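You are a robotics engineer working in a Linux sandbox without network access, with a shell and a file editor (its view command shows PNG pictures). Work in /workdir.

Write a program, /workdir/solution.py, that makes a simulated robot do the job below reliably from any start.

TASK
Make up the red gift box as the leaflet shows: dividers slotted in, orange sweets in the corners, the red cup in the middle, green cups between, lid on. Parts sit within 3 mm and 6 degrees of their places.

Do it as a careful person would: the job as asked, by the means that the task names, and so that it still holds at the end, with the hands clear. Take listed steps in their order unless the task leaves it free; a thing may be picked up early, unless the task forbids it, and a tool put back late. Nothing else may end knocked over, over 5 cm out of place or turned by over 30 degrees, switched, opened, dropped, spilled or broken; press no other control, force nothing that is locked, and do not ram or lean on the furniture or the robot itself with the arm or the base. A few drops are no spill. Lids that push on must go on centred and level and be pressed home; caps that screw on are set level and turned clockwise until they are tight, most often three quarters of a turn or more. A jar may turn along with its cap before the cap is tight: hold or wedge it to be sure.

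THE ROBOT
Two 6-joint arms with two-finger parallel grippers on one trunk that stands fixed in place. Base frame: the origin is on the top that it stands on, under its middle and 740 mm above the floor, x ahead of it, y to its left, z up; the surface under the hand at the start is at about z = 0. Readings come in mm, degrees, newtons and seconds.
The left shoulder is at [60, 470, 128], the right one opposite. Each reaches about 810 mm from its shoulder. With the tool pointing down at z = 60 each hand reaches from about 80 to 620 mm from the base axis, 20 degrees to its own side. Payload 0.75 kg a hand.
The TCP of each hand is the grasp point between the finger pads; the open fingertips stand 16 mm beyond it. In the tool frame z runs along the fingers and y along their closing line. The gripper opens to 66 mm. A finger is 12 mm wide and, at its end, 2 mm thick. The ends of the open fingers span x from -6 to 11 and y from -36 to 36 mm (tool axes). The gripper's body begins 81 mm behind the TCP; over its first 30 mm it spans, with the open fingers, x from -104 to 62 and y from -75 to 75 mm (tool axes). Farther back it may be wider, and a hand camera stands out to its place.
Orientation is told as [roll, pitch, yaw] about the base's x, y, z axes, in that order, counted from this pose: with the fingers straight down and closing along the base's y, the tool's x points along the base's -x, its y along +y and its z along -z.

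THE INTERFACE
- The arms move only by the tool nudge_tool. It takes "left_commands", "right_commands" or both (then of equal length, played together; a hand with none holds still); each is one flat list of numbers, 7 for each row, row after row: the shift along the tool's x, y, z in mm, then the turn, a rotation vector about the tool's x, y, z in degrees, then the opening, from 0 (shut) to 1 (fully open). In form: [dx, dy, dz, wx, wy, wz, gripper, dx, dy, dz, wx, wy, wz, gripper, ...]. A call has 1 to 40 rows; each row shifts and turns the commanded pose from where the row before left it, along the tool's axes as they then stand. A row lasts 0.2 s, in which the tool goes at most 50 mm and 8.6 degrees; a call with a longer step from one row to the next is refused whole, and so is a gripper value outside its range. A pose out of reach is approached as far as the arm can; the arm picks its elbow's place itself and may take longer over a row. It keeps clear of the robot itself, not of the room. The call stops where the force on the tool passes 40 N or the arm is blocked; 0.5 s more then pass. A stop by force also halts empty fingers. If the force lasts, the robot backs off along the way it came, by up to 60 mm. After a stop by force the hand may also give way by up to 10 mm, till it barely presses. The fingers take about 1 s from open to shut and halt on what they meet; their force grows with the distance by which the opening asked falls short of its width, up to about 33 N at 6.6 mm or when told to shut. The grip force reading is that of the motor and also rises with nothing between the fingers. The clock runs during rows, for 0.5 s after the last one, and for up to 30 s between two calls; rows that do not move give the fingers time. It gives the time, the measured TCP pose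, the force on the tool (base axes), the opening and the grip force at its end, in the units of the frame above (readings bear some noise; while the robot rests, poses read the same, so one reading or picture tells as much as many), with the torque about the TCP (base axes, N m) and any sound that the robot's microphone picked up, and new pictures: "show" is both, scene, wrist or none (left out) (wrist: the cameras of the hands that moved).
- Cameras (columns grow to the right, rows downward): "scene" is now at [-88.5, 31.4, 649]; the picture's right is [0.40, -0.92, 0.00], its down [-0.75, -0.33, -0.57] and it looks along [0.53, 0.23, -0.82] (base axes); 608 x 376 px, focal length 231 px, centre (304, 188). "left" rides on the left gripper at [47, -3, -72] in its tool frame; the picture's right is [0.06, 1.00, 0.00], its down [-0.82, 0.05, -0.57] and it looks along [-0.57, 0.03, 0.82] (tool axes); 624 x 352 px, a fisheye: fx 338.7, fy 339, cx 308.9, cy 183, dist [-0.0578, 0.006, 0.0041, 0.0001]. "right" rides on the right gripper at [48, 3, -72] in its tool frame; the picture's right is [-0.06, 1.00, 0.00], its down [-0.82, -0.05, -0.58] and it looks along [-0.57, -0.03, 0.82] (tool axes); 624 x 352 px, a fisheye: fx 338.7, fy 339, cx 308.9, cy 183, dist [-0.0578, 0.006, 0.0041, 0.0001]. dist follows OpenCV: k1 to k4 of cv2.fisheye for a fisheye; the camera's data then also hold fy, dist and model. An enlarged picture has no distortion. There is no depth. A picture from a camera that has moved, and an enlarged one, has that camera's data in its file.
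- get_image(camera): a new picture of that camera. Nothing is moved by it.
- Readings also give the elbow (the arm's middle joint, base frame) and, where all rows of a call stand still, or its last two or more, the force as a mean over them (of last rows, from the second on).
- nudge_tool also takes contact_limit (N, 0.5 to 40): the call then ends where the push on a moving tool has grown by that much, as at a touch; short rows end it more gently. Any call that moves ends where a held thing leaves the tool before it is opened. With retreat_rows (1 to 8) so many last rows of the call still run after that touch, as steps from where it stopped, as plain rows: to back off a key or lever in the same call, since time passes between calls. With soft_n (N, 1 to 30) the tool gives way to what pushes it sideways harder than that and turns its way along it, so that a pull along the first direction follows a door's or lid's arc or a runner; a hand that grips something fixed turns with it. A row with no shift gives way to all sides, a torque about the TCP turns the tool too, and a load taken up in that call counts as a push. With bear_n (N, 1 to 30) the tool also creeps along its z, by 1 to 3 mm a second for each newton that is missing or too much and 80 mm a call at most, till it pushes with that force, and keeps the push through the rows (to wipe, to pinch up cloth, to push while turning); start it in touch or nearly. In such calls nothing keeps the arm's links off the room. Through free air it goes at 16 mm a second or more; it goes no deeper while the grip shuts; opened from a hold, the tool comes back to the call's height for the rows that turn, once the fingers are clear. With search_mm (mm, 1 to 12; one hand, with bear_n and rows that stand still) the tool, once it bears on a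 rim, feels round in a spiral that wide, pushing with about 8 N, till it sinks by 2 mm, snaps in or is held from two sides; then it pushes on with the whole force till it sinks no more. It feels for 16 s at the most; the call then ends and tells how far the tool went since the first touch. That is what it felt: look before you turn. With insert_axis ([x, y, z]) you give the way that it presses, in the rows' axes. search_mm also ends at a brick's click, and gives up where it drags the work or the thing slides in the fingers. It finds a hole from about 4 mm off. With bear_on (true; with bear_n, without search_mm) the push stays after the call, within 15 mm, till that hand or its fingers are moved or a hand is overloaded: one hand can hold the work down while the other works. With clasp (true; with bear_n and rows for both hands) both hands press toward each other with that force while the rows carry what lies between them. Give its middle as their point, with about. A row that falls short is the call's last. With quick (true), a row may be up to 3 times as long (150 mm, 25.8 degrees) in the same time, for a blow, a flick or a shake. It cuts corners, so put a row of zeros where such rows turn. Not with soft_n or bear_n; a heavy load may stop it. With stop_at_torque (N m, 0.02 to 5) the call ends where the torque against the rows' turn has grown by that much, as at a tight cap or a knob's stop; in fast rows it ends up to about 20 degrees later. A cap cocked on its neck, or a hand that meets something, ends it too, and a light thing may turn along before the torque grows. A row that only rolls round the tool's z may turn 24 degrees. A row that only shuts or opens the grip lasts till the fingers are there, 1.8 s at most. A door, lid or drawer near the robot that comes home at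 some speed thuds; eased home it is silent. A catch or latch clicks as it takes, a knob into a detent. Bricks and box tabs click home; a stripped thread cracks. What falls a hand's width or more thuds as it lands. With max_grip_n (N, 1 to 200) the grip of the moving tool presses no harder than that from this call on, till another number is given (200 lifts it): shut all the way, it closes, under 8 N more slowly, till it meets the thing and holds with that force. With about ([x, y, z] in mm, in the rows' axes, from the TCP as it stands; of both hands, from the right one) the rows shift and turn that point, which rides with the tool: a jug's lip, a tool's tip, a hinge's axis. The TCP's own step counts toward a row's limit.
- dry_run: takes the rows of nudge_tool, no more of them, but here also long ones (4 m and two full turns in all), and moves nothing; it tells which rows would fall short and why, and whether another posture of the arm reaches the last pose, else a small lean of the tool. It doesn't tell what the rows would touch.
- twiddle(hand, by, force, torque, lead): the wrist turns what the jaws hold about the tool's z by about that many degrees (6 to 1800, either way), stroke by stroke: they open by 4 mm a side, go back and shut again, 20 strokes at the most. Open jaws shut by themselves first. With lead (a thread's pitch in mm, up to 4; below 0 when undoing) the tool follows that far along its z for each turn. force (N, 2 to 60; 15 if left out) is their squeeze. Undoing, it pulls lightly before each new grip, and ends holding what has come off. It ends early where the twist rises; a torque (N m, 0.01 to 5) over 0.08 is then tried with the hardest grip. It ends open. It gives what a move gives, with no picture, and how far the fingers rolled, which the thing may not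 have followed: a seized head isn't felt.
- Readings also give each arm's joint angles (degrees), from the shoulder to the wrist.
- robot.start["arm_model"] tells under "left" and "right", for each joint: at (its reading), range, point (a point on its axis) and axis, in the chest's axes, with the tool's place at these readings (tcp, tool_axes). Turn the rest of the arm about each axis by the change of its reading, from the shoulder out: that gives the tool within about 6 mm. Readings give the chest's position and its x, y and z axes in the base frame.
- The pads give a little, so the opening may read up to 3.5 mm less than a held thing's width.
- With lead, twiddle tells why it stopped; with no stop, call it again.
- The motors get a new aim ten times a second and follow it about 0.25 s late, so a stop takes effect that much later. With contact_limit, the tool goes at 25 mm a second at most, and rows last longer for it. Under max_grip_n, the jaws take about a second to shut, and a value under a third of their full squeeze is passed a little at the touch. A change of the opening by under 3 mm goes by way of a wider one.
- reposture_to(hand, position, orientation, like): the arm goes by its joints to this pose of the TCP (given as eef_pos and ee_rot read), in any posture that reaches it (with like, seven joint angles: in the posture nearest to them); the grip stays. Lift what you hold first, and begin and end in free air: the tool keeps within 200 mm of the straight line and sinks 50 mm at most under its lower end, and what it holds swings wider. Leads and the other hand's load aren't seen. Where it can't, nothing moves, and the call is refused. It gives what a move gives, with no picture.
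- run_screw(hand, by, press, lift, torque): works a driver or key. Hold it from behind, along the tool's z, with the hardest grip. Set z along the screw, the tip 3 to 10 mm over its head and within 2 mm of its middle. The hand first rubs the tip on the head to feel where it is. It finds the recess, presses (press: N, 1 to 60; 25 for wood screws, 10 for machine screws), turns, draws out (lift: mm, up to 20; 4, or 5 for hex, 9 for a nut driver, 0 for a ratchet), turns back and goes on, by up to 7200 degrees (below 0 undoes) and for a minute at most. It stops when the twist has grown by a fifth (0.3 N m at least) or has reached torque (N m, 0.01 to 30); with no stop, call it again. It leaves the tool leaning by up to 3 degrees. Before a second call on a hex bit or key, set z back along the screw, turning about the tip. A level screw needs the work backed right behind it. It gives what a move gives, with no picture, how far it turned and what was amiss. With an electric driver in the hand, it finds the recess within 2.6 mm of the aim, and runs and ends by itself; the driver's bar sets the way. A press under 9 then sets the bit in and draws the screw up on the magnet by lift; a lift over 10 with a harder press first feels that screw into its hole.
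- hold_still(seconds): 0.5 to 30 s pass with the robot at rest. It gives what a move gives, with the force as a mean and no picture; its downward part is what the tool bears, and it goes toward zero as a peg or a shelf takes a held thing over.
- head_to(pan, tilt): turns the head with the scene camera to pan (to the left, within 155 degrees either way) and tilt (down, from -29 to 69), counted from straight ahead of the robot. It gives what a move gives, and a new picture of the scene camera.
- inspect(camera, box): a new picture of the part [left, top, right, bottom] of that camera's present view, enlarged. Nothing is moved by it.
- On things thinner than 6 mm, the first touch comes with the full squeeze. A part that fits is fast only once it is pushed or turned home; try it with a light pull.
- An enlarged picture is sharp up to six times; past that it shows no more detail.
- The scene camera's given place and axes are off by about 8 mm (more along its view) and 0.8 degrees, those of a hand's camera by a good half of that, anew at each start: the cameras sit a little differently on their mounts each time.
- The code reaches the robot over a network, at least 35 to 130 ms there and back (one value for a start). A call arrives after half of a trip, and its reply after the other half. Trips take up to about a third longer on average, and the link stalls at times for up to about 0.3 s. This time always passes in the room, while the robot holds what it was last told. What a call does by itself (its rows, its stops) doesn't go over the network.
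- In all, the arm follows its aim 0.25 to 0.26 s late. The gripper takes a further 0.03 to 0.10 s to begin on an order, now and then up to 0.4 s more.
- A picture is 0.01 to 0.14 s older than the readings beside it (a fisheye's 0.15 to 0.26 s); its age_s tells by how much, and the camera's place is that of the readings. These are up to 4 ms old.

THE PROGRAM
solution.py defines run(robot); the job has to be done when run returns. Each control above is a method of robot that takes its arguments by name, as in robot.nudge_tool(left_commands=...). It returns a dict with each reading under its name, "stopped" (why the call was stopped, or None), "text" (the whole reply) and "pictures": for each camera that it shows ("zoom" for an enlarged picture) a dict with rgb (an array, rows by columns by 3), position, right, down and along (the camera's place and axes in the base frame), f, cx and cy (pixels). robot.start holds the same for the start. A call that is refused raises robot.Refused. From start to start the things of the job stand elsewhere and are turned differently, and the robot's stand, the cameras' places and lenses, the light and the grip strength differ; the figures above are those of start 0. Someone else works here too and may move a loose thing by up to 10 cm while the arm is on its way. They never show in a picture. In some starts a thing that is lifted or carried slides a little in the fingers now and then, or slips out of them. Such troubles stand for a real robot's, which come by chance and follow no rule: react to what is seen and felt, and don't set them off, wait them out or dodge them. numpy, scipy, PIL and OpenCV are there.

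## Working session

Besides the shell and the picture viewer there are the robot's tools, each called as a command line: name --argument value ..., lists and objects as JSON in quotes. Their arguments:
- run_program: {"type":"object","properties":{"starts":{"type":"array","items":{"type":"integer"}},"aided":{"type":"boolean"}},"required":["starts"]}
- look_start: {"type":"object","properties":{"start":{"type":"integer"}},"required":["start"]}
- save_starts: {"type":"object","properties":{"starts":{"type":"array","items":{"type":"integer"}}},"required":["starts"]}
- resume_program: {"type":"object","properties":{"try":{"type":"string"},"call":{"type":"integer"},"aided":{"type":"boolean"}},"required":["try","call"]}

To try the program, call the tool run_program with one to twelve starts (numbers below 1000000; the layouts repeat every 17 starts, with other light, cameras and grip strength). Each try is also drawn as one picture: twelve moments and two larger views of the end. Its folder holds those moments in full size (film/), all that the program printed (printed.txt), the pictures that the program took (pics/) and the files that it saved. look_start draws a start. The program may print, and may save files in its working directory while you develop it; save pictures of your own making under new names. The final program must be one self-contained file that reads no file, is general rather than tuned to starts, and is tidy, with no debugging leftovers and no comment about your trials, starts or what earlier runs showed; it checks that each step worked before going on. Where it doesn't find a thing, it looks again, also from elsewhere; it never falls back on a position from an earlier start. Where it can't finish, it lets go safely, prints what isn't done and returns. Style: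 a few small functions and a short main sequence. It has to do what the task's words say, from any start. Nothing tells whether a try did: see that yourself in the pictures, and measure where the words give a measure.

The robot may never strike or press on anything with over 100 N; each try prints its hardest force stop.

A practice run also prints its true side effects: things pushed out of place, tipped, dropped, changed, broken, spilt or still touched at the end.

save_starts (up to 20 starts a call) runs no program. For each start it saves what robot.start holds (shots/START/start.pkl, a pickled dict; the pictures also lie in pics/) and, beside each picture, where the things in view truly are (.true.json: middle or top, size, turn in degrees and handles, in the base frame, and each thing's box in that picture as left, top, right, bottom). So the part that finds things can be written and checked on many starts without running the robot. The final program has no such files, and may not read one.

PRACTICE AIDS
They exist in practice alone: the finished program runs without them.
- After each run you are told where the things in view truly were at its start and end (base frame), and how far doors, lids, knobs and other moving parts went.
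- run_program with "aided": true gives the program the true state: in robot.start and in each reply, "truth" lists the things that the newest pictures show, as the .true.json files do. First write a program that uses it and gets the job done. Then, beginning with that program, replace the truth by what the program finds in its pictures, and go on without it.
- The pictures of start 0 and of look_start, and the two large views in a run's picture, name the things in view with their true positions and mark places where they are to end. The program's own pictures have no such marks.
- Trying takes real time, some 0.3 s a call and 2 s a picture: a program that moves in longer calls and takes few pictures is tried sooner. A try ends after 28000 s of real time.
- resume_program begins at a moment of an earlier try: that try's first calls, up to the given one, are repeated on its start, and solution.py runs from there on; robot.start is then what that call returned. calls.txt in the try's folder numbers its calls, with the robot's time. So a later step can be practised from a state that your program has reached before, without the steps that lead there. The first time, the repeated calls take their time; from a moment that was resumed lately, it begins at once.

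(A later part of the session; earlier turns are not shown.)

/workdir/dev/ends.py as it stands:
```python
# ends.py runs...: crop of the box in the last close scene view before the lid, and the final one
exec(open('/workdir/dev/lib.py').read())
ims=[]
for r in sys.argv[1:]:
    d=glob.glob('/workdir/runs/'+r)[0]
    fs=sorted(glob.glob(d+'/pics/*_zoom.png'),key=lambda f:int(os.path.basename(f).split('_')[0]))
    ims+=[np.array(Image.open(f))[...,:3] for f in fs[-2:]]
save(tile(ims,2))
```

run_program --starts '[500,501,502,503,504,505,506,507,508,509,510,511]'

```text
start 500: the program ran to its end; ended at 922 s after 661 calls; force stops 0; side effects: none; picture: runs/041_start500/film.png
truly, at the start (base frame, mm): red gift box middle [290.0, 61.0, 26.0], turned -89.0 degrees; gold divider middle [133.0, 285.0, 22.0], turned -95.0 degrees; gold divider middle [169.0, 282.0, 22.0], turned -95.0 degrees; gold divider middle [204.0, 279.0, 22.0], turned -95.0 degrees; gold divider middle [240.0, 276.0, 22.0], turned -95.0 degrees; orange laddu middle [126.0, 18.0, 19.0], turned -27.0 degrees; orange laddu middle [51.0, -166.0, 19.0], turned 99.0 degrees; orange laddu middle [147.0, -50.0, 19.0], turned 98.0 degrees; orange laddu middle [437.0, -6.0, 19.0], turned -81.0 degrees; cup of fried rings middle [238.0, -194.0, 20.0], turned 40.0 degrees; cup of fried rings middle [359.0, -114.0, 20.0], turned -82.0 degrees; cup of fried rings middle [460.0, -321.0, 16.0], turned -83.0 degrees; cup of fried rings middle [153.0, -144.0, 16.0], turned 139.0 degrees; cup of fried coils middle [386.0, -260.0, 20.0], turned 106.0 degrees; window lid middle [471.0, 287.0, 17.0], turned -91.0 degrees; square steel tray middle [313.0, -187.0, 6.0], turned -90.0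 degrees
truly, at the end (base frame, mm): red gift box middle [290.0, 59.0, 26.0], turned -89.0 degrees; gold divider middle [319.0, 59.0, 20.0], turned -89.0 degrees; gold divider middle [260.0, 59.0, 20.0], turned -89.0 degrees; gold divider middle [290.0, 88.0, 20.0], turned 1.0 degrees; gold divider middle [290.0, 29.0, 20.0], turned 1.0 degrees; orange laddu middle [231.0, -1.0, 25.0], turned 34.0 degrees; orange laddu middle [350.0, 1.0, 25.0], turned -129.0 degrees; orange laddu middle [230.0, 116.0, 25.0], turned 150.0 degrees; orange laddu middle [349.0, 119.0, 25.0], turned -31.0 degrees; cup of fried rings middle [350.0, 60.0, 22.0], turned -159.0 degrees; cup of fried rings middle [291.0, 1.0, 22.0], turned -49.0 degrees; cup of fried rings middle [231.0, 57.0, 22.0], turned 86.0 degrees; cup of fried rings middle [289.0, 118.0, 22.0], turned -69.0 degrees; cup of fried coils middle [289.0, 59.0, 22.0], turned -57.0 degrees; window lid middle [290.0, 59.0, 63.0], turned -89.0 degrees; brass barrel middle [335.0, -415.0, 57.0], turned -90.0 degrees
green cup: the green cup does not stand where it was seen

start 501: the program ran to its end; ended at 1141 s after 761 calls; force stops 0; side effects: none; picture: runs/041_start501/film.png
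truly, at the start (base frame, mm): red gift box middle [318.0, 67.0, 26.0], turned -90.0 degrees; gold divider middle [163.0, 261.0, 22.0], turned -73.0 degrees; gold divider middle [197.0, 272.0, 22.0], turned -73.0 degrees; gold divider middle [231.0, 282.0, 22.0], turned -73.0 degrees; gold divider middle [266.0, 293.0, 22.0], turned -73.0 degrees; orange laddu middle [150.0, 102.0, 19.0], turned -99.0 degrees; orange laddu middle [113.0, -268.0, 19.0], turned -63.0 degrees; orange laddu middle [240.0, -188.0, 23.0], turned -162.0 degrees; orange laddu middle [102.0, -1.0, 19.0], turned 118.0 degrees; cup of fried rings middle [249.0, -124.0, 20.0], turned -19.0 degrees; cup of fried rings middle [376.0, -185.0, 20.0], turned -176.0 degrees; cup of fried rings middle [461.0, -76.0, 16.0], turned -85.0 degrees; cup of fried rings middle [77.0, -191.0, 16.0], turned 119.0 degrees; cup of fried coils middle [490.0, -356.0, 16.0], turned -109.0 degrees; window lid middle [470.0, 283.0, 17.0], turned -93.0 degrees; square steel tray middle [313.0, -187.0, 6.0], turned -90.0 degrees
truly, at the end (base frame, mm): red gift box middle [315.0, 64.0, 26.0], turned -90.0 degrees; gold divider middle [345.0, 64.0, 20.0], turned -90.0 degrees; gold divider middle [286.0, 64.0, 20.0], turned -90.0 degrees; gold divider middle [316.0, 93.0, 20.0], turned 0.0 degrees; gold divider middle [316.0, 34.0, 20.0], turned 0.0 degrees; orange laddu middle [374.0, 123.0, 25.0], turned 144.0 degrees; orange laddu middle [258.0, 5.0, 25.0], turned 71.0 degrees; orange laddu middle [257.0, 122.0, 25.0], turned -123.0 degrees; orange laddu middle [375.0, 6.0, 25.0], turned -70.0 degrees; cup of fried rings middle [374.0, 64.0, 22.0], turned 147.0 degrees; cup of fried rings middle [315.0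, 124.0, 22.0], turned -32.0 degrees; cup of fried rings middle [258.0, 63.0, 22.0], turned 81.0 degrees; cup of fried rings middle [315.0, 5.0, 22.0], turned -131.0 degrees; cup of fried coils middle [315.0, 64.0, 22.0], turned -38.0 degrees; window lid middle [317.0, 64.0, 63.0], turned -90.0 degrees; brass barrel middle [335.0, -415.0, 57.0], turned -90.0 degrees
red cup: the red cup does not stand where it was seen

start 502: the program ran to its end; ended at 1131 s after 724 calls; force stops 0; side effects: none; picture: runs/041_start502/film.png
truly, at the start (base frame, mm): 
truly, at the end (base frame, mm): red gift box middle [262.0, 7.0, 26.0], turned -95.0 degrees; gold divider middle [233.0, 10.0, 20.0], turned -95.0 degrees; gold divider middle [291.0, 5.0, 20.0], turned -94.0 degrees; gold divider middle [265.0, 37.0, 20.0], turned -4.0 degrees; gold divider middle [260.0, -22.0, 20.0], turned -5.0 degrees; orange laddu middle [324.0, 61.0, 25.0], turned -154.0 degrees; orange laddu middle [198.0, -46.0, 25.0], turned -114.0 degrees; orange laddu middle [208.0, 71.0, 25.0], turned 91.0 degrees; orange laddu middle [315.0, -57.0, 25.0], turned 111.0 degrees; cup of fried rings middle [321.0, 2.0, 22.0], turned -20.0 degrees; cup of fried rings middle [267.0, 66.0, 22.0], turned -159.0 degrees; cup of fried rings middle [203.0, 12.0, 22.0], turned -24.0 degrees; cup of fried rings middle [257.0, -52.0, 22.0], turned -38.0 degrees; cup of fried coils middle [261.0, 7.0, 22.0], turned 87.0 degrees; window lid middle [263.0, 8.0, 63.0], turned -94.0 degrees; brass barrel middle [335.0, -465.0, 57.0], turned -90.0 degrees
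orange sweet: stopped in row 7 (right hand): the held thing left the tool; the commanded pose is now the measured one

start 503: the program ran to its end; ended at 971 s after 692 calls; force stops 0; side effects: none; picture: runs/041_start503/film.png
truly, at the start (base frame, mm): red gift box middle [323.0, -10.0, 26.0], turned -87.0 degrees; gold divider middle [177.0, 231.0, 22.0], turned -82.0 degrees; gold divider middle [213.0, 235.0, 22.0], turned -82.0 degrees; gold divider middle [249.0, 240.0, 22.0], turned -82.0 degrees; gold divider middle [285.0, 245.0, 22.0], turned -82.0 degrees; orange laddu middle [240.0, -164.0, 23.0], turned 90.0 degrees; orange laddu middle [133.0, -74.0, 19.0], turned 94.0 degrees; orange laddu middle [70.0, -213.0, 19.0], turned 4.0 degrees; orange laddu middle [313.0, -164.0, 23.0], turned -129.0 degrees; cup of fried rings middle [249.0, -282.0, 20.0], turned -4.0 degrees; cup of fried rings middle [145.0, -284.0, 16.0], turned -170.0 degrees; cup of fried rings middle [386.0, -164.0, 20.0], turned 12.0 degrees; cup of fried rings middle [386.0, -237.0, 20.0], turned 59.0 degrees; cup of fried coils middle [435.0, -371.0, 16.0], turned -92.0 degrees; window lid middle [465.0, 225.0, 17.0], turned -90.0 degrees; square steel tray middle [313.0, -237.0, 6.0], turned -90.0 degrees
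truly, at the end (base frame, mm): red gift box middle [322.0, -10.0, 26.0], turned -87.0 degrees; gold divider middle [351.0, -8.0, 20.0], turned -87.0 degrees; gold divider middle [292.0, -12.0, 20.0], turned -87.0 degrees; gold divider middle [320.0, 19.0, 20.0], turned 3.0 degrees; gold divider middle [324.0, -40.0, 20.0], turned 3.0 degrees; orange laddu middle [259.0, 45.0, 25.0], turned -18.0 degrees; orange laddu middle [377.0, 52.0, 25.0], turned -106.0 degrees; orange laddu middle [266.0, -71.0, 25.0], turned 50.0 degrees; orange laddu middle [384.0, -66.0, 25.0], turned 61.0 degrees; cup of fried rings middle [318.0, 50.0, 22.0], turned 164.0 degrees; cup of fried rings middle [380.0, -6.0, 22.0], turned -8.0 degrees; cup of fried rings middle [263.0, -14.0, 22.0], turned 135.0 degrees; cup of fried rings middle [325.0, -68.0, 22.0], turned 91.0 degrees; cup of fried coils middle [322.0, -9.0, 22.0], turned -73.0 degrees; window lid middle [322.0, -10.0, 63.0], turned -87.0 degrees; brass barrel middle [335.0, -465.0, 57.0], turned -90.0 degrees
orange sweet: stopped in row 4 (right hand): the held thing left the tool; the commanded pose is now the measured one

start 504: the program ran to its end; ended at 982 s after 667 calls; force stops 0; side effects: none; picture: runs/041_start504/film.png
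truly, at the start (base frame, mm): red gift box middle [274.0, 58.0, 26.0], turned -91.0 degrees; gold divider middle [140.0, 275.0, 22.0], turned -92.0 degrees; gold divider middle [176.0, 274.0, 22.0], turned -92.0 degrees; gold divider middle [212.0, 273.0, 22.0], turned -92.0 degrees; gold divider middle [248.0, 272.0, 22.0], turned -92.0 degrees; orange laddu middle [352.0, -190.0, 23.0], turned -77.0 degrees; orange laddu middle [52.0, 80.0, 19.0], turned -69.0 degrees; orange laddu middle [201.0, -254.0, 23.0], turned -178.0 degrees; orange laddu middle [126.0, -180.0, 19.0], turned 108.0 degrees; cup of fried rings middle [355.0, -110.0, 20.0], turned 105.0 degrees; cup of fried rings middle [277.0, -197.0, 20.0], turned -156.0 degrees; cup of fried rings middle [-7.0, -136.0, 16.0], turned 173.0 degrees; cup of fried rings middle [388.0, -357.0, 16.0], turned -134.0 degrees; cup of fried coils middle [347.0, -259.0, 20.0], turned 104.0 degrees; window lid middle [430.0, 286.0, 17.0], turned -87.0 degrees; brass barrel middle [285.0, -415.0, 57.0], turned -90.0 degrees
truly, at the end (base frame, mm):

start 505: the program ran to its end; ended at 906 s after 654 calls; force stops 0; side effects: none; picture: runs/041_start505/film.png
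truly, at the start (base frame, mm): 
truly, at the end (base frame, mm):

start 506: the program ran to its end; ended at 1109 s after 710 calls; force stops 0; side effects: none; picture: runs/041_start506/film.png
truly, at the start (base frame, mm): 
truly, at the end (base frame, mm): red gift box middle [341.0, 3.0, 26.0], turned -82.0 degrees; gold divider middle [370.0, 7.0, 20.0], turned -82.0 degrees; gold divider middle [311.0, -1.0, 20.0], turned -82.0 degrees; gold divider middle [337.0, 32.0, 20.0], turned 8.0 degrees; gold divider middle [344.0, -26.0, 20.0], turned 8.0 degrees; orange laddu middle [391.0, 69.0, 25.0], turned 139.0 degrees; orange laddu middle [406.0, -47.0, 25.0], turned 93.0 degrees; orange laddu middle [275.0, 53.0, 25.0], turned 69.0 degrees; orange laddu middle [291.0, -63.0, 25.0], turned 152.0 degrees; cup of fried rings middle [348.0, -55.0, 22.0], turned 40.0 degrees; cup of fried rings middle [282.0, -5.0, 22.0], turned -134.0 degrees; cup of fried rings middle [400.0, 11.0, 22.0], turned 99.0 degrees; cup of fried rings middle [333.0, 63.0, 22.0], turned -153.0 degrees; cup of fried coils middle [341.0, 3.0, 22.0], turned 40.0 degrees; window lid middle [342.0, 4.0, 63.0], turned -82.0 degrees; brass barrel middle [335.0, -465.0, 57.0], turned -90.0 degrees

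start 507: the program ran to its end; ended at 896 s after 658 calls; force stops 0; side effects: none; picture: runs/041_start507/film.png
truly, at the start (base frame, mm): red gift box middle [310.0, 51.0, 26.0], turned -85.0 degrees; gold divider middle [136.0, 264.0, 22.0], turned -88.0 degrees; gold divider middle [172.0, 265.0, 22.0], turned -88.0 degrees; gold divider middle [208.0, 266.0, 22.0], turned -88.0 degrees; gold divider middle [244.0, 267.0, 22.0], turned -88.0 degrees; orange laddu middle [128.0, 56.0, 19.0], turned -177.0 degrees; orange laddu middle [85.0, -84.0, 19.0], turned -104.0 degrees; orange laddu middle [88.0, -262.0, 19.0], turned 77.0 degrees; orange laddu middle [340.0, -138.0, 23.0], turned -128.0 degrees; cup of fried rings middle [340.0, -243.0, 20.0], turned -43.0 degrees; cup of fried rings middle [268.0, -198.0, 20.0], turned -61.0 degrees; cup of fried rings middle [413.0, -136.0, 20.0], turned 13.0 degrees; cup of fried rings middle [414.0, -209.0, 20.0], turned 60.0 degrees; cup of fried coils middle [415.0, -282.0, 20.0], turned 107.0 degrees; window lid middle [473.0, 285.0, 17.0], turned -95.0 degrees; square steel tray middle [341.0, -210.0, 6.0], turned -89.0 degrees
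truly, at the end (base frame, mm): red gift box middle [310.0, 48.0, 26.0], turned -85.0 degrees; gold divider middle [339.0, 51.0, 20.0], turned -86.0 degrees; gold divider middle [280.0, 45.0, 20.0], turned -85.0 degrees; gold divider middle [312.0, 19.0, 20.0], turned 5.0 degrees; gold divider middle [307.0, 77.0, 20.0], turned 5.0 degrees; orange laddu middle [363.0, 112.0, 25.0], turned 99.0 degrees; orange laddu middle [256.0, -17.0, 25.0], turned -53.0 degrees; orange laddu middle [247.0, 102.0, 25.0], turned 1.0 degrees; orange laddu middle [372.0, -6.0, 25.0], turned -63.0 degrees; cup of fried rings middle [307.0, 108.0, 22.0], turned 70.0 degrees; cup of fried rings middle [369.0, 52.0, 22.0], turned 109.0 degrees; cup of fried rings middle [252.0, 44.0, 22.0], turned 167.0 degrees; cup of fried rings middle [315.0, -12.0, 22.0], turned 94.0 degrees; cup of fried coils middle [310.0, 48.0, 22.0], turned -53.0 degrees; window lid middle [311.0, 48.0, 63.0], turned -85.0 degrees; brass barrel middle [335.0, -415.0, 57.0], turned -90.0 degrees

start 508: the program ran to its end; ended at 980 s after 689 calls; force stops 0; side effects: none; picture: runs/041_start508/film.png
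truly, at the start (base frame, mm): red gift box middle [327.0, 4.0, 26.0], turned -83.0 degrees; gold divider middle [191.0, 244.0, 22.0], turned -98.0 degrees; gold divider middle [227.0, 239.0, 22.0], turned -98.0 degrees; gold divider middle [262.0, 234.0, 22.0], turned -98.0 degrees; gold divider middle [298.0, 229.0, 22.0], turned -98.0 degrees; orange laddu middle [278.0, -166.0, 23.0], turned -123.0 degrees; orange laddu middle [111.0, -298.0, 19.0], turned -135.0 degrees; orange laddu middle [150.0, -229.0, 19.0], turned 173.0 degrees; orange laddu middle [376.0, -166.0, 23.0], turned -130.0 degrees; cup of fried rings middle [84.0, -147.0, 16.0], turned 142.0 degrees; cup of fried rings middle [284.0, -285.0, 20.0], turned -166.0 degrees; cup of fried rings middle [469.0, -405.0, 16.0], turned -88.0 degrees; cup of fried rings middle [172.0, 56.0, 16.0], turned -110.0 degrees; cup of fried coils middle [386.0, -310.0, 20.0], turned 106.0 degrees; window lid middle [488.0, 242.0, 17.0], turned -91.0 degrees; divider rack middle [244.0, 237.0, 9.0], turned -98.0 degrees
truly, at the end (base frame, mm):

start 509: the program ran to its end; ended at 906 s after 647 calls; force stops 0; side effects: none; picture: runs/041_start509/film.png
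truly, at the start (base frame, mm): red gift box middle [255.0, -5.0, 26.0], turned -90.0 degrees; gold divider middle [67.0, 227.0, 22.0], turned -104.0 degrees; gold divider middle [101.0, 218.0, 22.0], turned -104.0 degrees; gold divider middle [136.0, 209.0, 22.0], turned -104.0 degrees; gold divider middle [171.0, 200.0, 22.0], turned -104.0 degrees; orange laddu middle [400.0, 13.0, 19.0], turned -174.0 degrees; orange laddu middle [67.0, -307.0, 19.0], turned 108.0 degrees; orange laddu middle [227.0, -172.0, 23.0], turned 161.0 degrees; orange laddu middle [80.0, -167.0, 19.0], turned -149.0 degrees; cup of fried rings middle [81.0, 66.0, 16.0], turned -153.0 degrees; cup of fried rings middle [263.0, -310.0, 20.0], turned -35.0 degrees; cup of fried rings middle [316.0, -151.0, 20.0], turned 72.0 degrees; cup of fried rings middle [300.0, -243.0, 20.0], turned 168.0 degrees; cup of fried coils middle [373.0, -411.0, 16.0], turned 105.0 degrees; window lid middle [436.0, 217.0, 17.0], turned -93.0 degrees; brass barrel middle [285.0, -465.0, 57.0], turned -90.0 degrees
truly, at the end (base frame, mm): red gift box middle [255.0, -5.0, 26.0], turned -90.0 degrees; gold divider middle [285.0, -6.0, 20.0], turned -90.0 degrees; gold divider middle [226.0, -5.0, 20.0], turned -90.0 degrees; gold divider middle [255.0, 24.0, 20.0], turned 0.0 degrees; gold divider middle [256.0, -35.0, 20.0], turned 0.0 degrees; orange laddu middle [197.0, 53.0, 25.0], turned -44.0 degrees; orange laddu middle [197.0, -65.0, 25.0], turned -32.0 degrees; orange laddu middle [314.0, 53.0, 25.0], turned -48.0 degrees; orange laddu middle [313.0, -64.0, 25.0], turned -29.0 degrees; cup of fried rings middle [196.0, -5.0, 22.0], turned -135.0 degrees; cup of fried rings middle [255.0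, 53.0, 22.0], turned -155.0 degrees; cup of fried rings middle [256.0, -65.0, 22.0], turned 162.0 degrees; cup of fried rings middle [314.0, -7.0, 22.0], turned -117.0 degrees; cup of fried coils middle [256.0, -7.0, 22.0], turned 150.0 degrees; window lid middle [256.0, -6.0, 63.0], turned -90.0 degrees; brass barrel middle [285.0, -465.0, 57.0], turned -90.0 degrees

start 510: the program ran to its end; ended at 1064 s after 732 calls; force stops 0; side effects: none; picture: runs/041_start510/film.png
truly, at the start (base frame, mm): red gift box middle [322.0, 109.0, 26.0], turned -93.0 degrees; gold divider middle [237.0, 340.0, 22.0], turned -88.0 degrees; gold divider middle [273.0, 341.0, 22.0], turned -88.0 degrees; gold divider middle [309.0, 342.0, 22.0], turned -88.0 degrees; gold divider middle [345.0, 344.0, 22.0], turned -88.0 degrees; orange laddu middle [272.0, -95.0, 23.0], turned -43.0 degrees; orange laddu middle [189.0, -241.0, 19.0], turned 164.0 degrees; orange laddu middle [271.0, -209.0, 23.0], turned -175.0 degrees; orange laddu middle [399.0, -49.0, 23.0], turned -144.0 degrees; cup of fried rings middle [82.0, 102.0, 16.0], turned -165.0 degrees; cup of fried rings middle [344.0, -207.0, 20.0], turned -34.0 degrees; cup of fried rings middle [413.0, -121.0, 20.0], turned 33.0 degrees; cup of fried rings middle [188.0, -117.0, 16.0], turned 165.0 degrees; cup of fried coils middle [417.0, -206.0, 20.0], turned 107.0 degrees; window lid middle [490.0, 327.0, 17.0], turned -89.0 degrees; square steel tray middle [342.0, -134.0, 6.0], turned -89.0 degrees
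truly, at the end (base frame, mm): red gift box middle [321.0, 109.0, 26.0], turned -94.0 degrees; gold divider middle [351.0, 107.0, 20.0], turned -93.0 degrees; gold divider middle [292.0, 111.0, 20.0], turned -94.0 degrees; gold divider middle [323.0, 138.0, 20.0], turned -3.0 degrees; gold divider middle [320.0, 79.0, 20.0], turned -4.0 degrees; orange laddu middle [383.0, 164.0, 25.0], turned 15.0 degrees; orange laddu middle [267.0, 171.0, 25.0], turned -152.0 degrees; orange laddu middle [259.0, 54.0, 25.0], turned -35.0 degrees; orange laddu middle [376.0, 46.0, 25.0], turned -121.0 degrees; cup of fried rings middle [324.0, 167.0, 22.0], turned 156.0 degrees; cup of fried rings middle [319.0, 50.0, 22.0], turned 95.0 degrees; cup of fried rings middle [263.0, 112.0, 22.0], turned -145.0 degrees; cup of fried rings middle [380.0, 104.0, 22.0], turned -17.0 degrees; cup of fried coils middle [323.0, 109.0, 22.0], turned 147.0 degrees; window lid middle [322.0, 108.0, 63.0], turned -93.0 degrees; red handwheel middle [380.0, 486.0, 38.0], turned 180.0 degrees

start 511: the program ran to its end; ended at 912 s after 651 calls; force stops 0; side effects: none; picture: runs/041_start511/film.png
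truly, at the start (base frame, mm): red gift box middle [340.0, 14.0, 26.0], turned -88.0 degrees; gold divider middle [208.0, 241.0, 22.0], turned -89.0 degrees; gold divider middle [244.0, 242.0, 22.0], turned -89.0 degrees; gold divider middle [280.0, 243.0, 22.0], turned -89.0 degrees; gold divider middle [316.0, 244.0, 22.0], turned -89.0 degrees; orange laddu middle [184.0, -24.0, 19.0], turned 21.0 degrees; orange laddu middle [243.0, -169.0, 23.0], turned -22.0 degrees; orange laddu middle [241.0, -232.0, 23.0], turned 2.0 degrees; orange laddu middle [316.0, -152.0, 23.0], turned -129.0 degrees; cup of fried rings middle [134.0, -251.0, 16.0], turned 30.0 degrees; cup of fried rings middle [317.0, -298.0, 20.0], turned -35.0 degrees; cup of fried rings middle [516.0, -382.0, 16.0], turned 142.0 degrees; cup of fried rings middle [389.0, -225.0, 20.0], turned 59.0 degrees; cup of fried coils middle [390.0, -298.0, 20.0], turned 106.0 degrees; window lid middle [465.0, 237.0, 17.0], turned -92.0 degrees; square steel tray middle [316.0, -225.0, 6.0], turned -90.0 degrees
truly, at the end (base frame, mm): 
green cup: the green cup does not stand where it was seen
```

```bash
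cd /workdir && md5sum solution.py dev/solution_041.py && wc -l solution.py && python dev/score.py 041; python dev/ends.py 041_start504 041_start505 041_start508 041_start511; ls
```

```text
bf5472e6f57b60ff3b3f84ba67b2bd2f  solution.py
bf5472e6f57b60ff3b3f84ba67b2bd2f  dev/solution_041.py
1579 solution.py
build.sh
dev
pics
runs
shots
solution.py
src
start0Traceback (most recent call last):
  File "/workdir/dev/score.py", line 12, in <module>
    R=Run(os.path.basename(run)); Ts=[c[2].get('truth') or [] for c in R.calls if isinstance(c[2],dict) and c[1].get('camera')=='scene']
  File "<string>", line 13, in __init__
FileNotFoundError: [Errno 2] No such file or directory: '/workdir/runs/041_start500/rec.pkl'
```

```bash
cd /workdir && cat dev/score.py; cat dev/ends.py; cat dev/firstlast.py; ls runs | tail -15; ls runs/041_start504; ls -la dev/a.png
```

```text
# score.py RUNPREFIX : judge aided runs from the last truth of each thing; summarise troubles
exec(open('/workdir/dev/lib.py').read())
def judge(T):
    g=lambda n:[t for t in T if t['name']==n]; b=g('red gift box')
    if not b: return 'no box truth'
    B=pose((*b[0]['centre'][:2],0),wrap(b[0]['yaw'],90)); out=[]; ok=True
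    for n,z,places in (('gold divider',20,[(29.5,0),(-29.5,0),(0,29.5),(0,-29.5)]),('cup of fried coils',22,[(0,0)]),('cup of fried rings',22,[(59,0),(0,59),(0,-59),(-59,0)]),('orange laddu',25,[(59,59),(59,-59),(-59,59),(-59,-59)]),('window lid',62.5,[(0,0)])):
        e=[min([norm(carry(inv(B),t['centre'])-(*p,z)) for t in g(n)],default=99) for p in places]; ok&=max(e)<=3 and all(min(t.get('tilt',0),180-t.get('tilt',0))<6 for t in g(n)); out.append('%s %.1f'%(n.split()[-1][:3],max(e)))
    return ('OK  ' if ok else 'FAIL ')+' '.join(out)
if __name__=='__main__':
  for run in sorted(glob.glob('/workdir/runs/%s*'%sys.argv[1])):
    R=Run(os.path.basename(run)); Ts=[c[2].get('truth') or [] for c in R.calls if isinstance(c[2],dict) and c[1].get('camera')=='scene']
    Ts=[T for T in Ts if any(t['name']=='red gift box' for t in T)]
    print(os.path.basename(run),judge(Ts[-1]) if Ts else '',len(R.calls))
    for l in open(run+'/log.txt'):
        if 'PRINT' in l or 'NOTE' in l or 'Error' in l or 'REFUSED' in l: print('    ',l.replace('PRINT ','').replace('; the commanded pose is now the measured one','').strip()[:130])
# ends.py runs...: crop of the box in the last close scene view before the lid, and the final one
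exec(open('/workdir/dev/lib.py').read())
ims=[]
for r in sys.argv[1:]:
    d=glob.glob('/workdir/runs/'+r)[0]
    fs=sorted(glob.glob(d+'/pics/*_zoom.png'),key=lambda f:int(os.path.basename(f).split('_')[0]))
    ims+=[np.array(Image.open(f))[...,:3] for f in fs[-2:]]
save(tile(ims,2))
exec(open('/workdir/dev/lib.py').read())
ims=[]
for d in sorted(glob.glob('/workdir/runs/'+sys.argv[1])):
    fs=sorted(glob.glob(d+'/film/*.png'))
    for f in (fs[1],fs[-1]):
        im=np.array(Image.open(f))[...,:3]; h,w=im.shape[:2]
        im=cv2.resize(im[:int(h*0.5)],(400,int(400*h*0.5/w)),interpolation=cv2.INTER_AREA).copy()
        cv2.putText(im,d[-3:],(2,12),0,0.45,(0,0,255),1); ims.append(im)
save(tile(ims,4))
040_start417
040_start420
040_start422
041_start500
041_start501
041_start502
041_start503
041_start504
041_start505
041_start506
041_start507
041_start508
041_start509
041_start510
041_start511
calls.txt
film
film.png
pics
printed.txt
solution.py
-rw-r--r-- 1 agent agent 3398512 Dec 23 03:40 dev/a.png
```

View /workdir/dev/a.png

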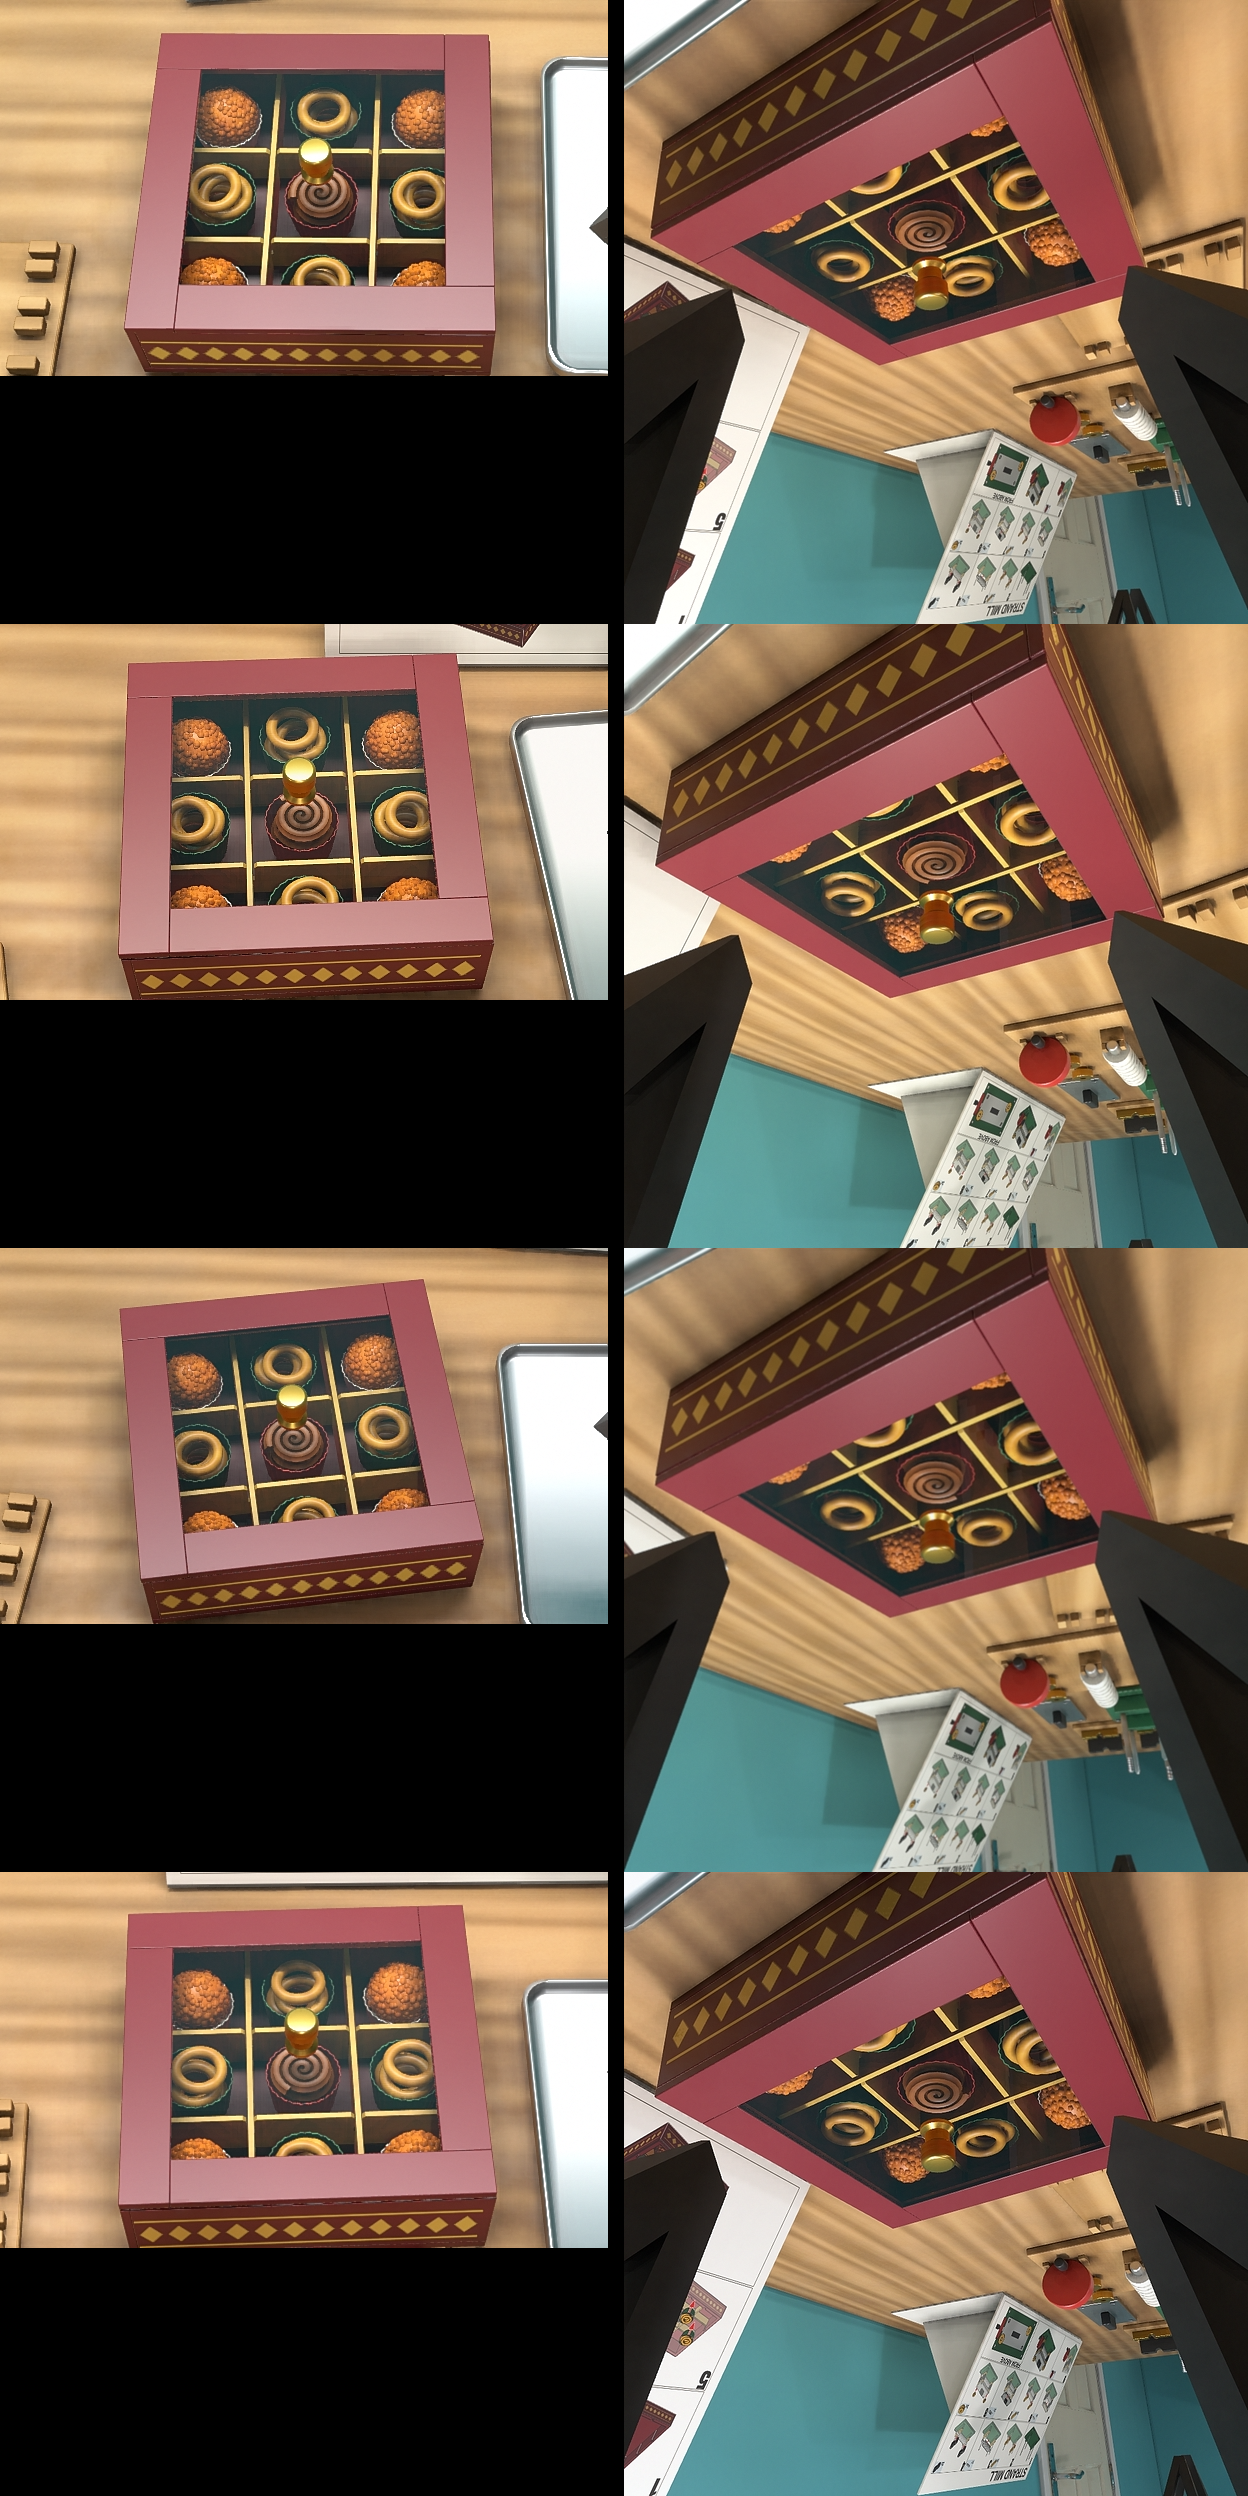

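```bash
cd /workdir && python dev/firstlast.py '041*' && cp dev/a.png dev/fl.png; for s in 504 505 508 511; do tail -4 runs/041_start$s/calls.txt | cut -c1-200; cat runs/041_start$s/printed.txt | cut -c1-200; echo; done; ls dev | head -150; ls pics | head
```

```text
664 975.2 s inspect
665 977.9 s nudge_tool
666 981.0 s nudge_tool
667 981.9 s reposture_to

651 899.9 s inspect
652 902.6 s nudge_tool
653 905.4 s nudge_tool
654 906.2 s reposture_to

686 973.2 s inspect
687 976.1 s nudge_tool
688 978.8 s nudge_tool
689 979.6 s reposture_to

648 905.5 s inspect
649 908.1 s nudge_tool
650 910.9 s nudge_tool
651 911.7 s reposture_to
green cup: the green cup does not stand where it was seen

C5.npy
T5.pkl
a.png
b.png
base0.py
cands.pkl
ed.py
ends.py
fake.py
firstlast.py
fl.png
grips.py
handfits.pkl
kin0.py
leaf.py
leaves.pkl
lib.py
m0.png
m1.png
m2.png
mont.py
moved.py
moves.py
o1.txt
o2.txt
rec.py
resc.py
score.py
show.py
showt.py
slips.py
solution_034.py
solution_041.py
src_020
src_026
src_030
src_032
src_036
src_040
surveys.py
sv.py
t1.py
t10.py
t11.py
t12.py
t13.py
t14.py
t15.py
t16.py
t17.py
t18.py
t19.py
t2.py
t20.py
t21.py
t22.py
t23.py
t24.py
t25.py
t26.py
t27.py
t28.py
t29.py
t3.py
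t30.py
t31.py
t32.py
t33.py
t34.py
t35.py
t36.py
t37.py
t38.py
t39.py
t4.py
t40.py
t41.py
t42.py
t43.py
t44.py
t5.py
t50.py
t51.py
t52.py
t53.py
t54.py
t55.py
t56.py
t57.py
t58.py
t59.py
t6.py
t60.py
t61.py
t62.py
t63.py
t64.py
t65.py
t66.py
t67.py
t68.py
t69.py
t7.py
t70.py
t71.py
t72.py
t8.py
t80.py
t81.py
t82.py
t83.py
t84.py
t85.py
t86.py
t87.py
t88.py
t89.py
t9.py
t90.py
t91.py
t92.py
t93.py
t94.py
t95.py
t96.py
tile.py
track.py
vis0.py
x1.py
x2.py
x3.py
x4.py
x_cfg.py
x_drop.py
x_drop1.py
x_drop2.py
x_drop3.py
x_drop4.py
x_lid.py
x_round.py
x_shift.py
```

View /workdir/dev/fl.png

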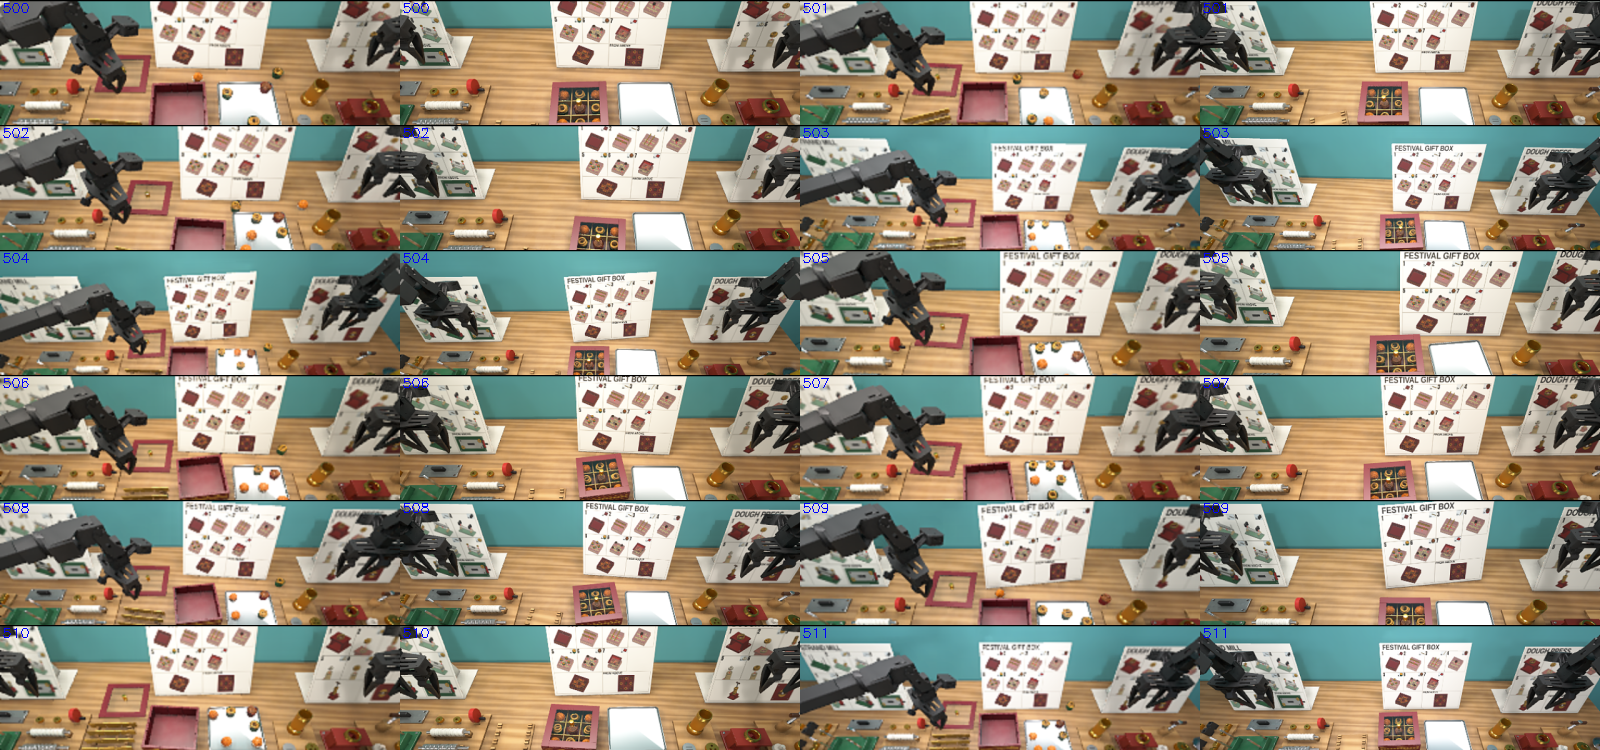

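```bash
cd /workdir && ls src; wc -l src/*; tail -150 solution.py
```

```text
p1_geometry.py
p2_vision.py
p3_arm.py
p4_bench.py
p5_dividers.py
p6_sweets.py
p7_lid.py
p8_main.py
  104 src/p1_geometry.py
  494 src/p2_vision.py
  242 src/p3_arm.py
  130 src/p4_bench.py
  118 src/p5_dividers.py
  381 src/p6_sweets.py
   72 src/p7_lid.py
   38 src/p8_main.py
 1579 total
    hand = above_dividers(hand, box, kind)
    arm.settle(raised(hand, 30), (1.5, 1.5, 3))
    arm.settle(hand, (0.8, 1, 2))
    arm.let_go(max(4, cell_opening(kind) - arm.gap))


def set_in_cell(bench, arm, kind, cell):
    """Set a held sweet down in its cell, and reset it while it is a little off. Tell whether one ends in place."""
    hold = cell_hold(arm, kind, bench.box, cell)
    arm.go(raised(bench.box @ cell @ hold, 58))
    for allowed in (2.3 if arm.held is None else 1.7, 1.7, 2, 2.3, 2.6):
        if arm.held is not None:
            lower_sweet(bench, arm, kind, cell, hold)
        view, box = see_box(bench, arm)
        off = offset_in_cell(view, kind, box @ cell)
        if not allowed < norm(off) < 6:
            return norm(off) <= allowed
        sweet = box @ cell @ pose((*off, 0))
        if grip_sweet(arm, sweet, above_dividers(sweet @ hold, box, kind), cell_opening(kind)):
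            arm.lift(50)
    raise Trouble(f"the {kind.name} does not stay in the middle of its cell")


def put_sweet(bench, kind, x, y):
    """See to it that this cell holds its sweet, upright and in the middle."""
    cell = cell_at(x, y)
    bench.placed.pop((x, y), None)
    for _ in range(TRIES):
        bench.clear_hands()
        filled = bench.box_view().part(fried, carry(bench.box @ cell, (0, 0, 28)), 9) > 0.45
        takers = [arm for arm in bench.arms if cell_hold(arm, kind, bench.box, cell) is not None]
        done = filled and any(set_in_cell(bench, arm, kind, cell) for arm in takers[:1])
        if not done:
            bench.park()
            arm = fetch_sweet(bench, kind, takers)
            done = arm and set_in_cell(bench, arm, kind, cell)
        if done:
            bench.placed[x, y] = kind
            return
    raise Trouble(f"no hand can bring the {kind.name} to its cell")


# ---------------------------------------------------------------- lid

def find_lid(bench):
    """The lid's pose: flat on the worktop or else, as after a slip, propped up on the rack or the box."""
    for views in bench.surveys():
        for levels, tilts, spread in (([0], [0], ON_TABLE), ([20, RIM_Z], [0, -12, 12], (8, 8, 10, 6, 6, 3))):
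            places = [place for level in levels for place in likely_places(views, LID, level, 3)]
            guesses = [place @ pose(pitch=pitch, roll=roll) for place, pitch, roll in product(places, tilts, tilts)]
            lid, share = best_fit(views, LID, guesses, spread, 12)
            if share > 0.75:
                return lid
    raise Trouble("the lid is not in sight")


def knob_hold(arm, lid, box):
    """A hold on the knob, in the lid's frame, with which the hand reaches both the lid and the box."""
    for hold in (pose((0, 0, 17), yaw, pitch) for pitch in (0, -12, -24) for yaw in (-25, 0, -45)):
        if arm.reaches(*(raised(place @ hold, height) for place in (lid, box) for height in (0, TRAVEL_Z - 17))):
            return hold
    raise Trouble("the lid is out of reach")


def take_lid(bench, lid):
    arm = bench.left
    hold = knob_hold(arm, lid, bench.box)
    arm.go(raised(lid @ hold, 80))
    found = fit([arm.view()], LID, lid, (10, 10, 4, 1, 1, 3), 40)
    if found.share < 0.5:
        raise Trouble("the lid is no longer where it was")
    arm.grip(36)
    arm.settle(found.frame @ hold, (1, 1.5, 2))
    if not arm.take(found.frame, (8, 22)):
        raise Trouble("the fingers missed the knob")


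def see_lid(bench, lid):
    views = [bench.view(square(bench.box, 120, RIM_Z)), bench.right.view(carry(bench.box, (0, 0, RIM_Z)), 135)]
    found = fit(views, LID, lid, (6, 6, 6, 3, 3, 3), 25)
    if found.share < 0.35:
        raise Trouble("the lid is not in sight over the box")
    return found.frame


def lower_lid(bench, seat):
    """Hold the lid centred and level just over the rim, then press it home."""
    arm, above = bench.left, raised(seat, LID_RIB + 5)
    bench.draw_in(arm, BOX_HALF + 15)
    arm.rest = seat @ inv(arm.held)
    arm.go(raised(above, 14) @ inv(arm.held))
    for _ in range(4):
        arm.held = inv(arm.hand) @ see_lid(bench, arm.load)
        if (corner_offsets(arm.load, above) < (1.1, 1.1, 3)).all():
            break
        arm.settle(above @ inv(arm.held), (0.7, 0.8, 1.5))
    arm.sink(arm.load[2, 3] - seat[2, 3] + 4)
    arm.let_go(19)


def put_lid(bench):
    bench.park()
    if bench.left.held is None:
        take_lid(bench, find_lid(bench))
    watch_box(bench)
    seat = raised(bench.box, RIM_Z - LID_RIB)
    lower_lid(bench, seat)
    bench.left.park()
    lid = see_lid(bench, seat)
    if norm((lid - seat)[:2, 3]) > 2.2 or corner_offsets(lid, seat)[2] > 3:
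        take_lid(bench, lid)
        raise Trouble("the lid is not seated")


# ---------------------------------------------------------------- the job

def steps():
    """What there is to do, in the leaflet's order: a name, a function and its arguments."""
    yield "finding the box", Bench.calibrate, ()
    for yaw, side in ((-90, -1), (-90, 1), (0, -1), (0, 1)):
        yield "divider", put_divider, (pose(yaw=yaw) @ pose((0, side * GROOVE, FLOOR_Z + DIVIDER_HALF[2])), yaw != 0)
    for kind, x, y in FILLING_ORDER:
        yield kind.name, put_sweet, (kind, x, y)
    for kind, x, y in FILLING_ORDER:
        yield f"last check of the {kind.name}", put_sweet, (kind, x, y)
    yield "lid", put_lid, ()


def attempt(bench, name, step, arguments):
    """Try a step until it works, clearing the view between the tries."""
    for _ in range(TRIES):
        try:
            for arm in bench.arms:
                if arm.held is None and arm.opening < FULL_GAP:
                    arm.let_go(5)
            step(bench, *arguments)
            return True
        except (Trouble, bench.robot.Refused) as trouble:
            print(f"{name}: {trouble}")
    return False


def run(robot):
    bench = Bench(robot)
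    to_do = list(steps())
    while to_do and attempt(bench, *to_do[0]):
        del to_do[0]
    attempt(bench, "hands", Bench.clear_hands, ())
    if to_do:
        print("Not done:", ", ".join(dict.fromkeys(name for name, _, _ in to_do)))
```

```bash
cd /workdir && ls runs | head -12; ls runs/001*/pics | head -30; grep -n "FILLING_ORDER" -A3 solution.py | head -20; ls start0 start0/pics; ls pics | wc -l
```

```text
002_start1
003_start11
004_start11
005_start11
006_start1
006_start7
007_start18
007_start21
007_start24
007_start33
007_start39
008_start21
1104:FILLING_ORDER = [(RED_CUP, 0, 0), (GREEN_CUP, 1, 0), (GREEN_CUP, 0, 1), (GREEN_CUP, 0, -1), (GREEN_CUP, -1, 0),
1105-                 (LADDU, 1, 1), (LADDU, 1, -1), (LADDU, -1, 1), (LADDU, -1, -1)]
1106-
1107-Grasp = namedtuple("Grasp", "score arm sweet hold opening", defaults=[-np.inf, None, None, None, WIDE])
--
1263:    in_cells = [bench.box @ cell_at(x, y) for _, x, y in FILLING_ORDER]
1264-    on_top = [raised(bench.box @ cell_at(x, y), 30) for x, y in product((-1, -0.5, 0, 0.5, 1), repeat=2)]
1265-    for frame in [*in_cells, *on_top, *likely_places(views, changed, 4, 8 + 2 * len(bench.placed))]:
1266-        view = central_view(views, frame[:3, 3])
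--
1367:        if number == 0 and len(sweets) < sum(its_kind is kind for its_kind, _, _ in FILLING_ORDER):
1368-            fallen = fallen_sweet(bench, kind, views)
1369-            if fallen is not None:
1370-                return recover(bench, kind, fallen)
--
1551:    for kind, x, y in FILLING_ORDER:
1552-        yield kind.name, put_sweet, (kind, x, y)
1553:    for kind, x, y in FILLING_ORDER:
1554-        yield f"last check of the {kind.name}", put_sweet, (kind, x, y)
1555-    yield "lid", put_lid, ()
start0:
pics

start0/pics:
000_left.json
000_left.png
000_right.json
000_right.png
000_scene.json
000_scene.png
0ls: cannot access 'runs/001*/pics': No such file or directory
```

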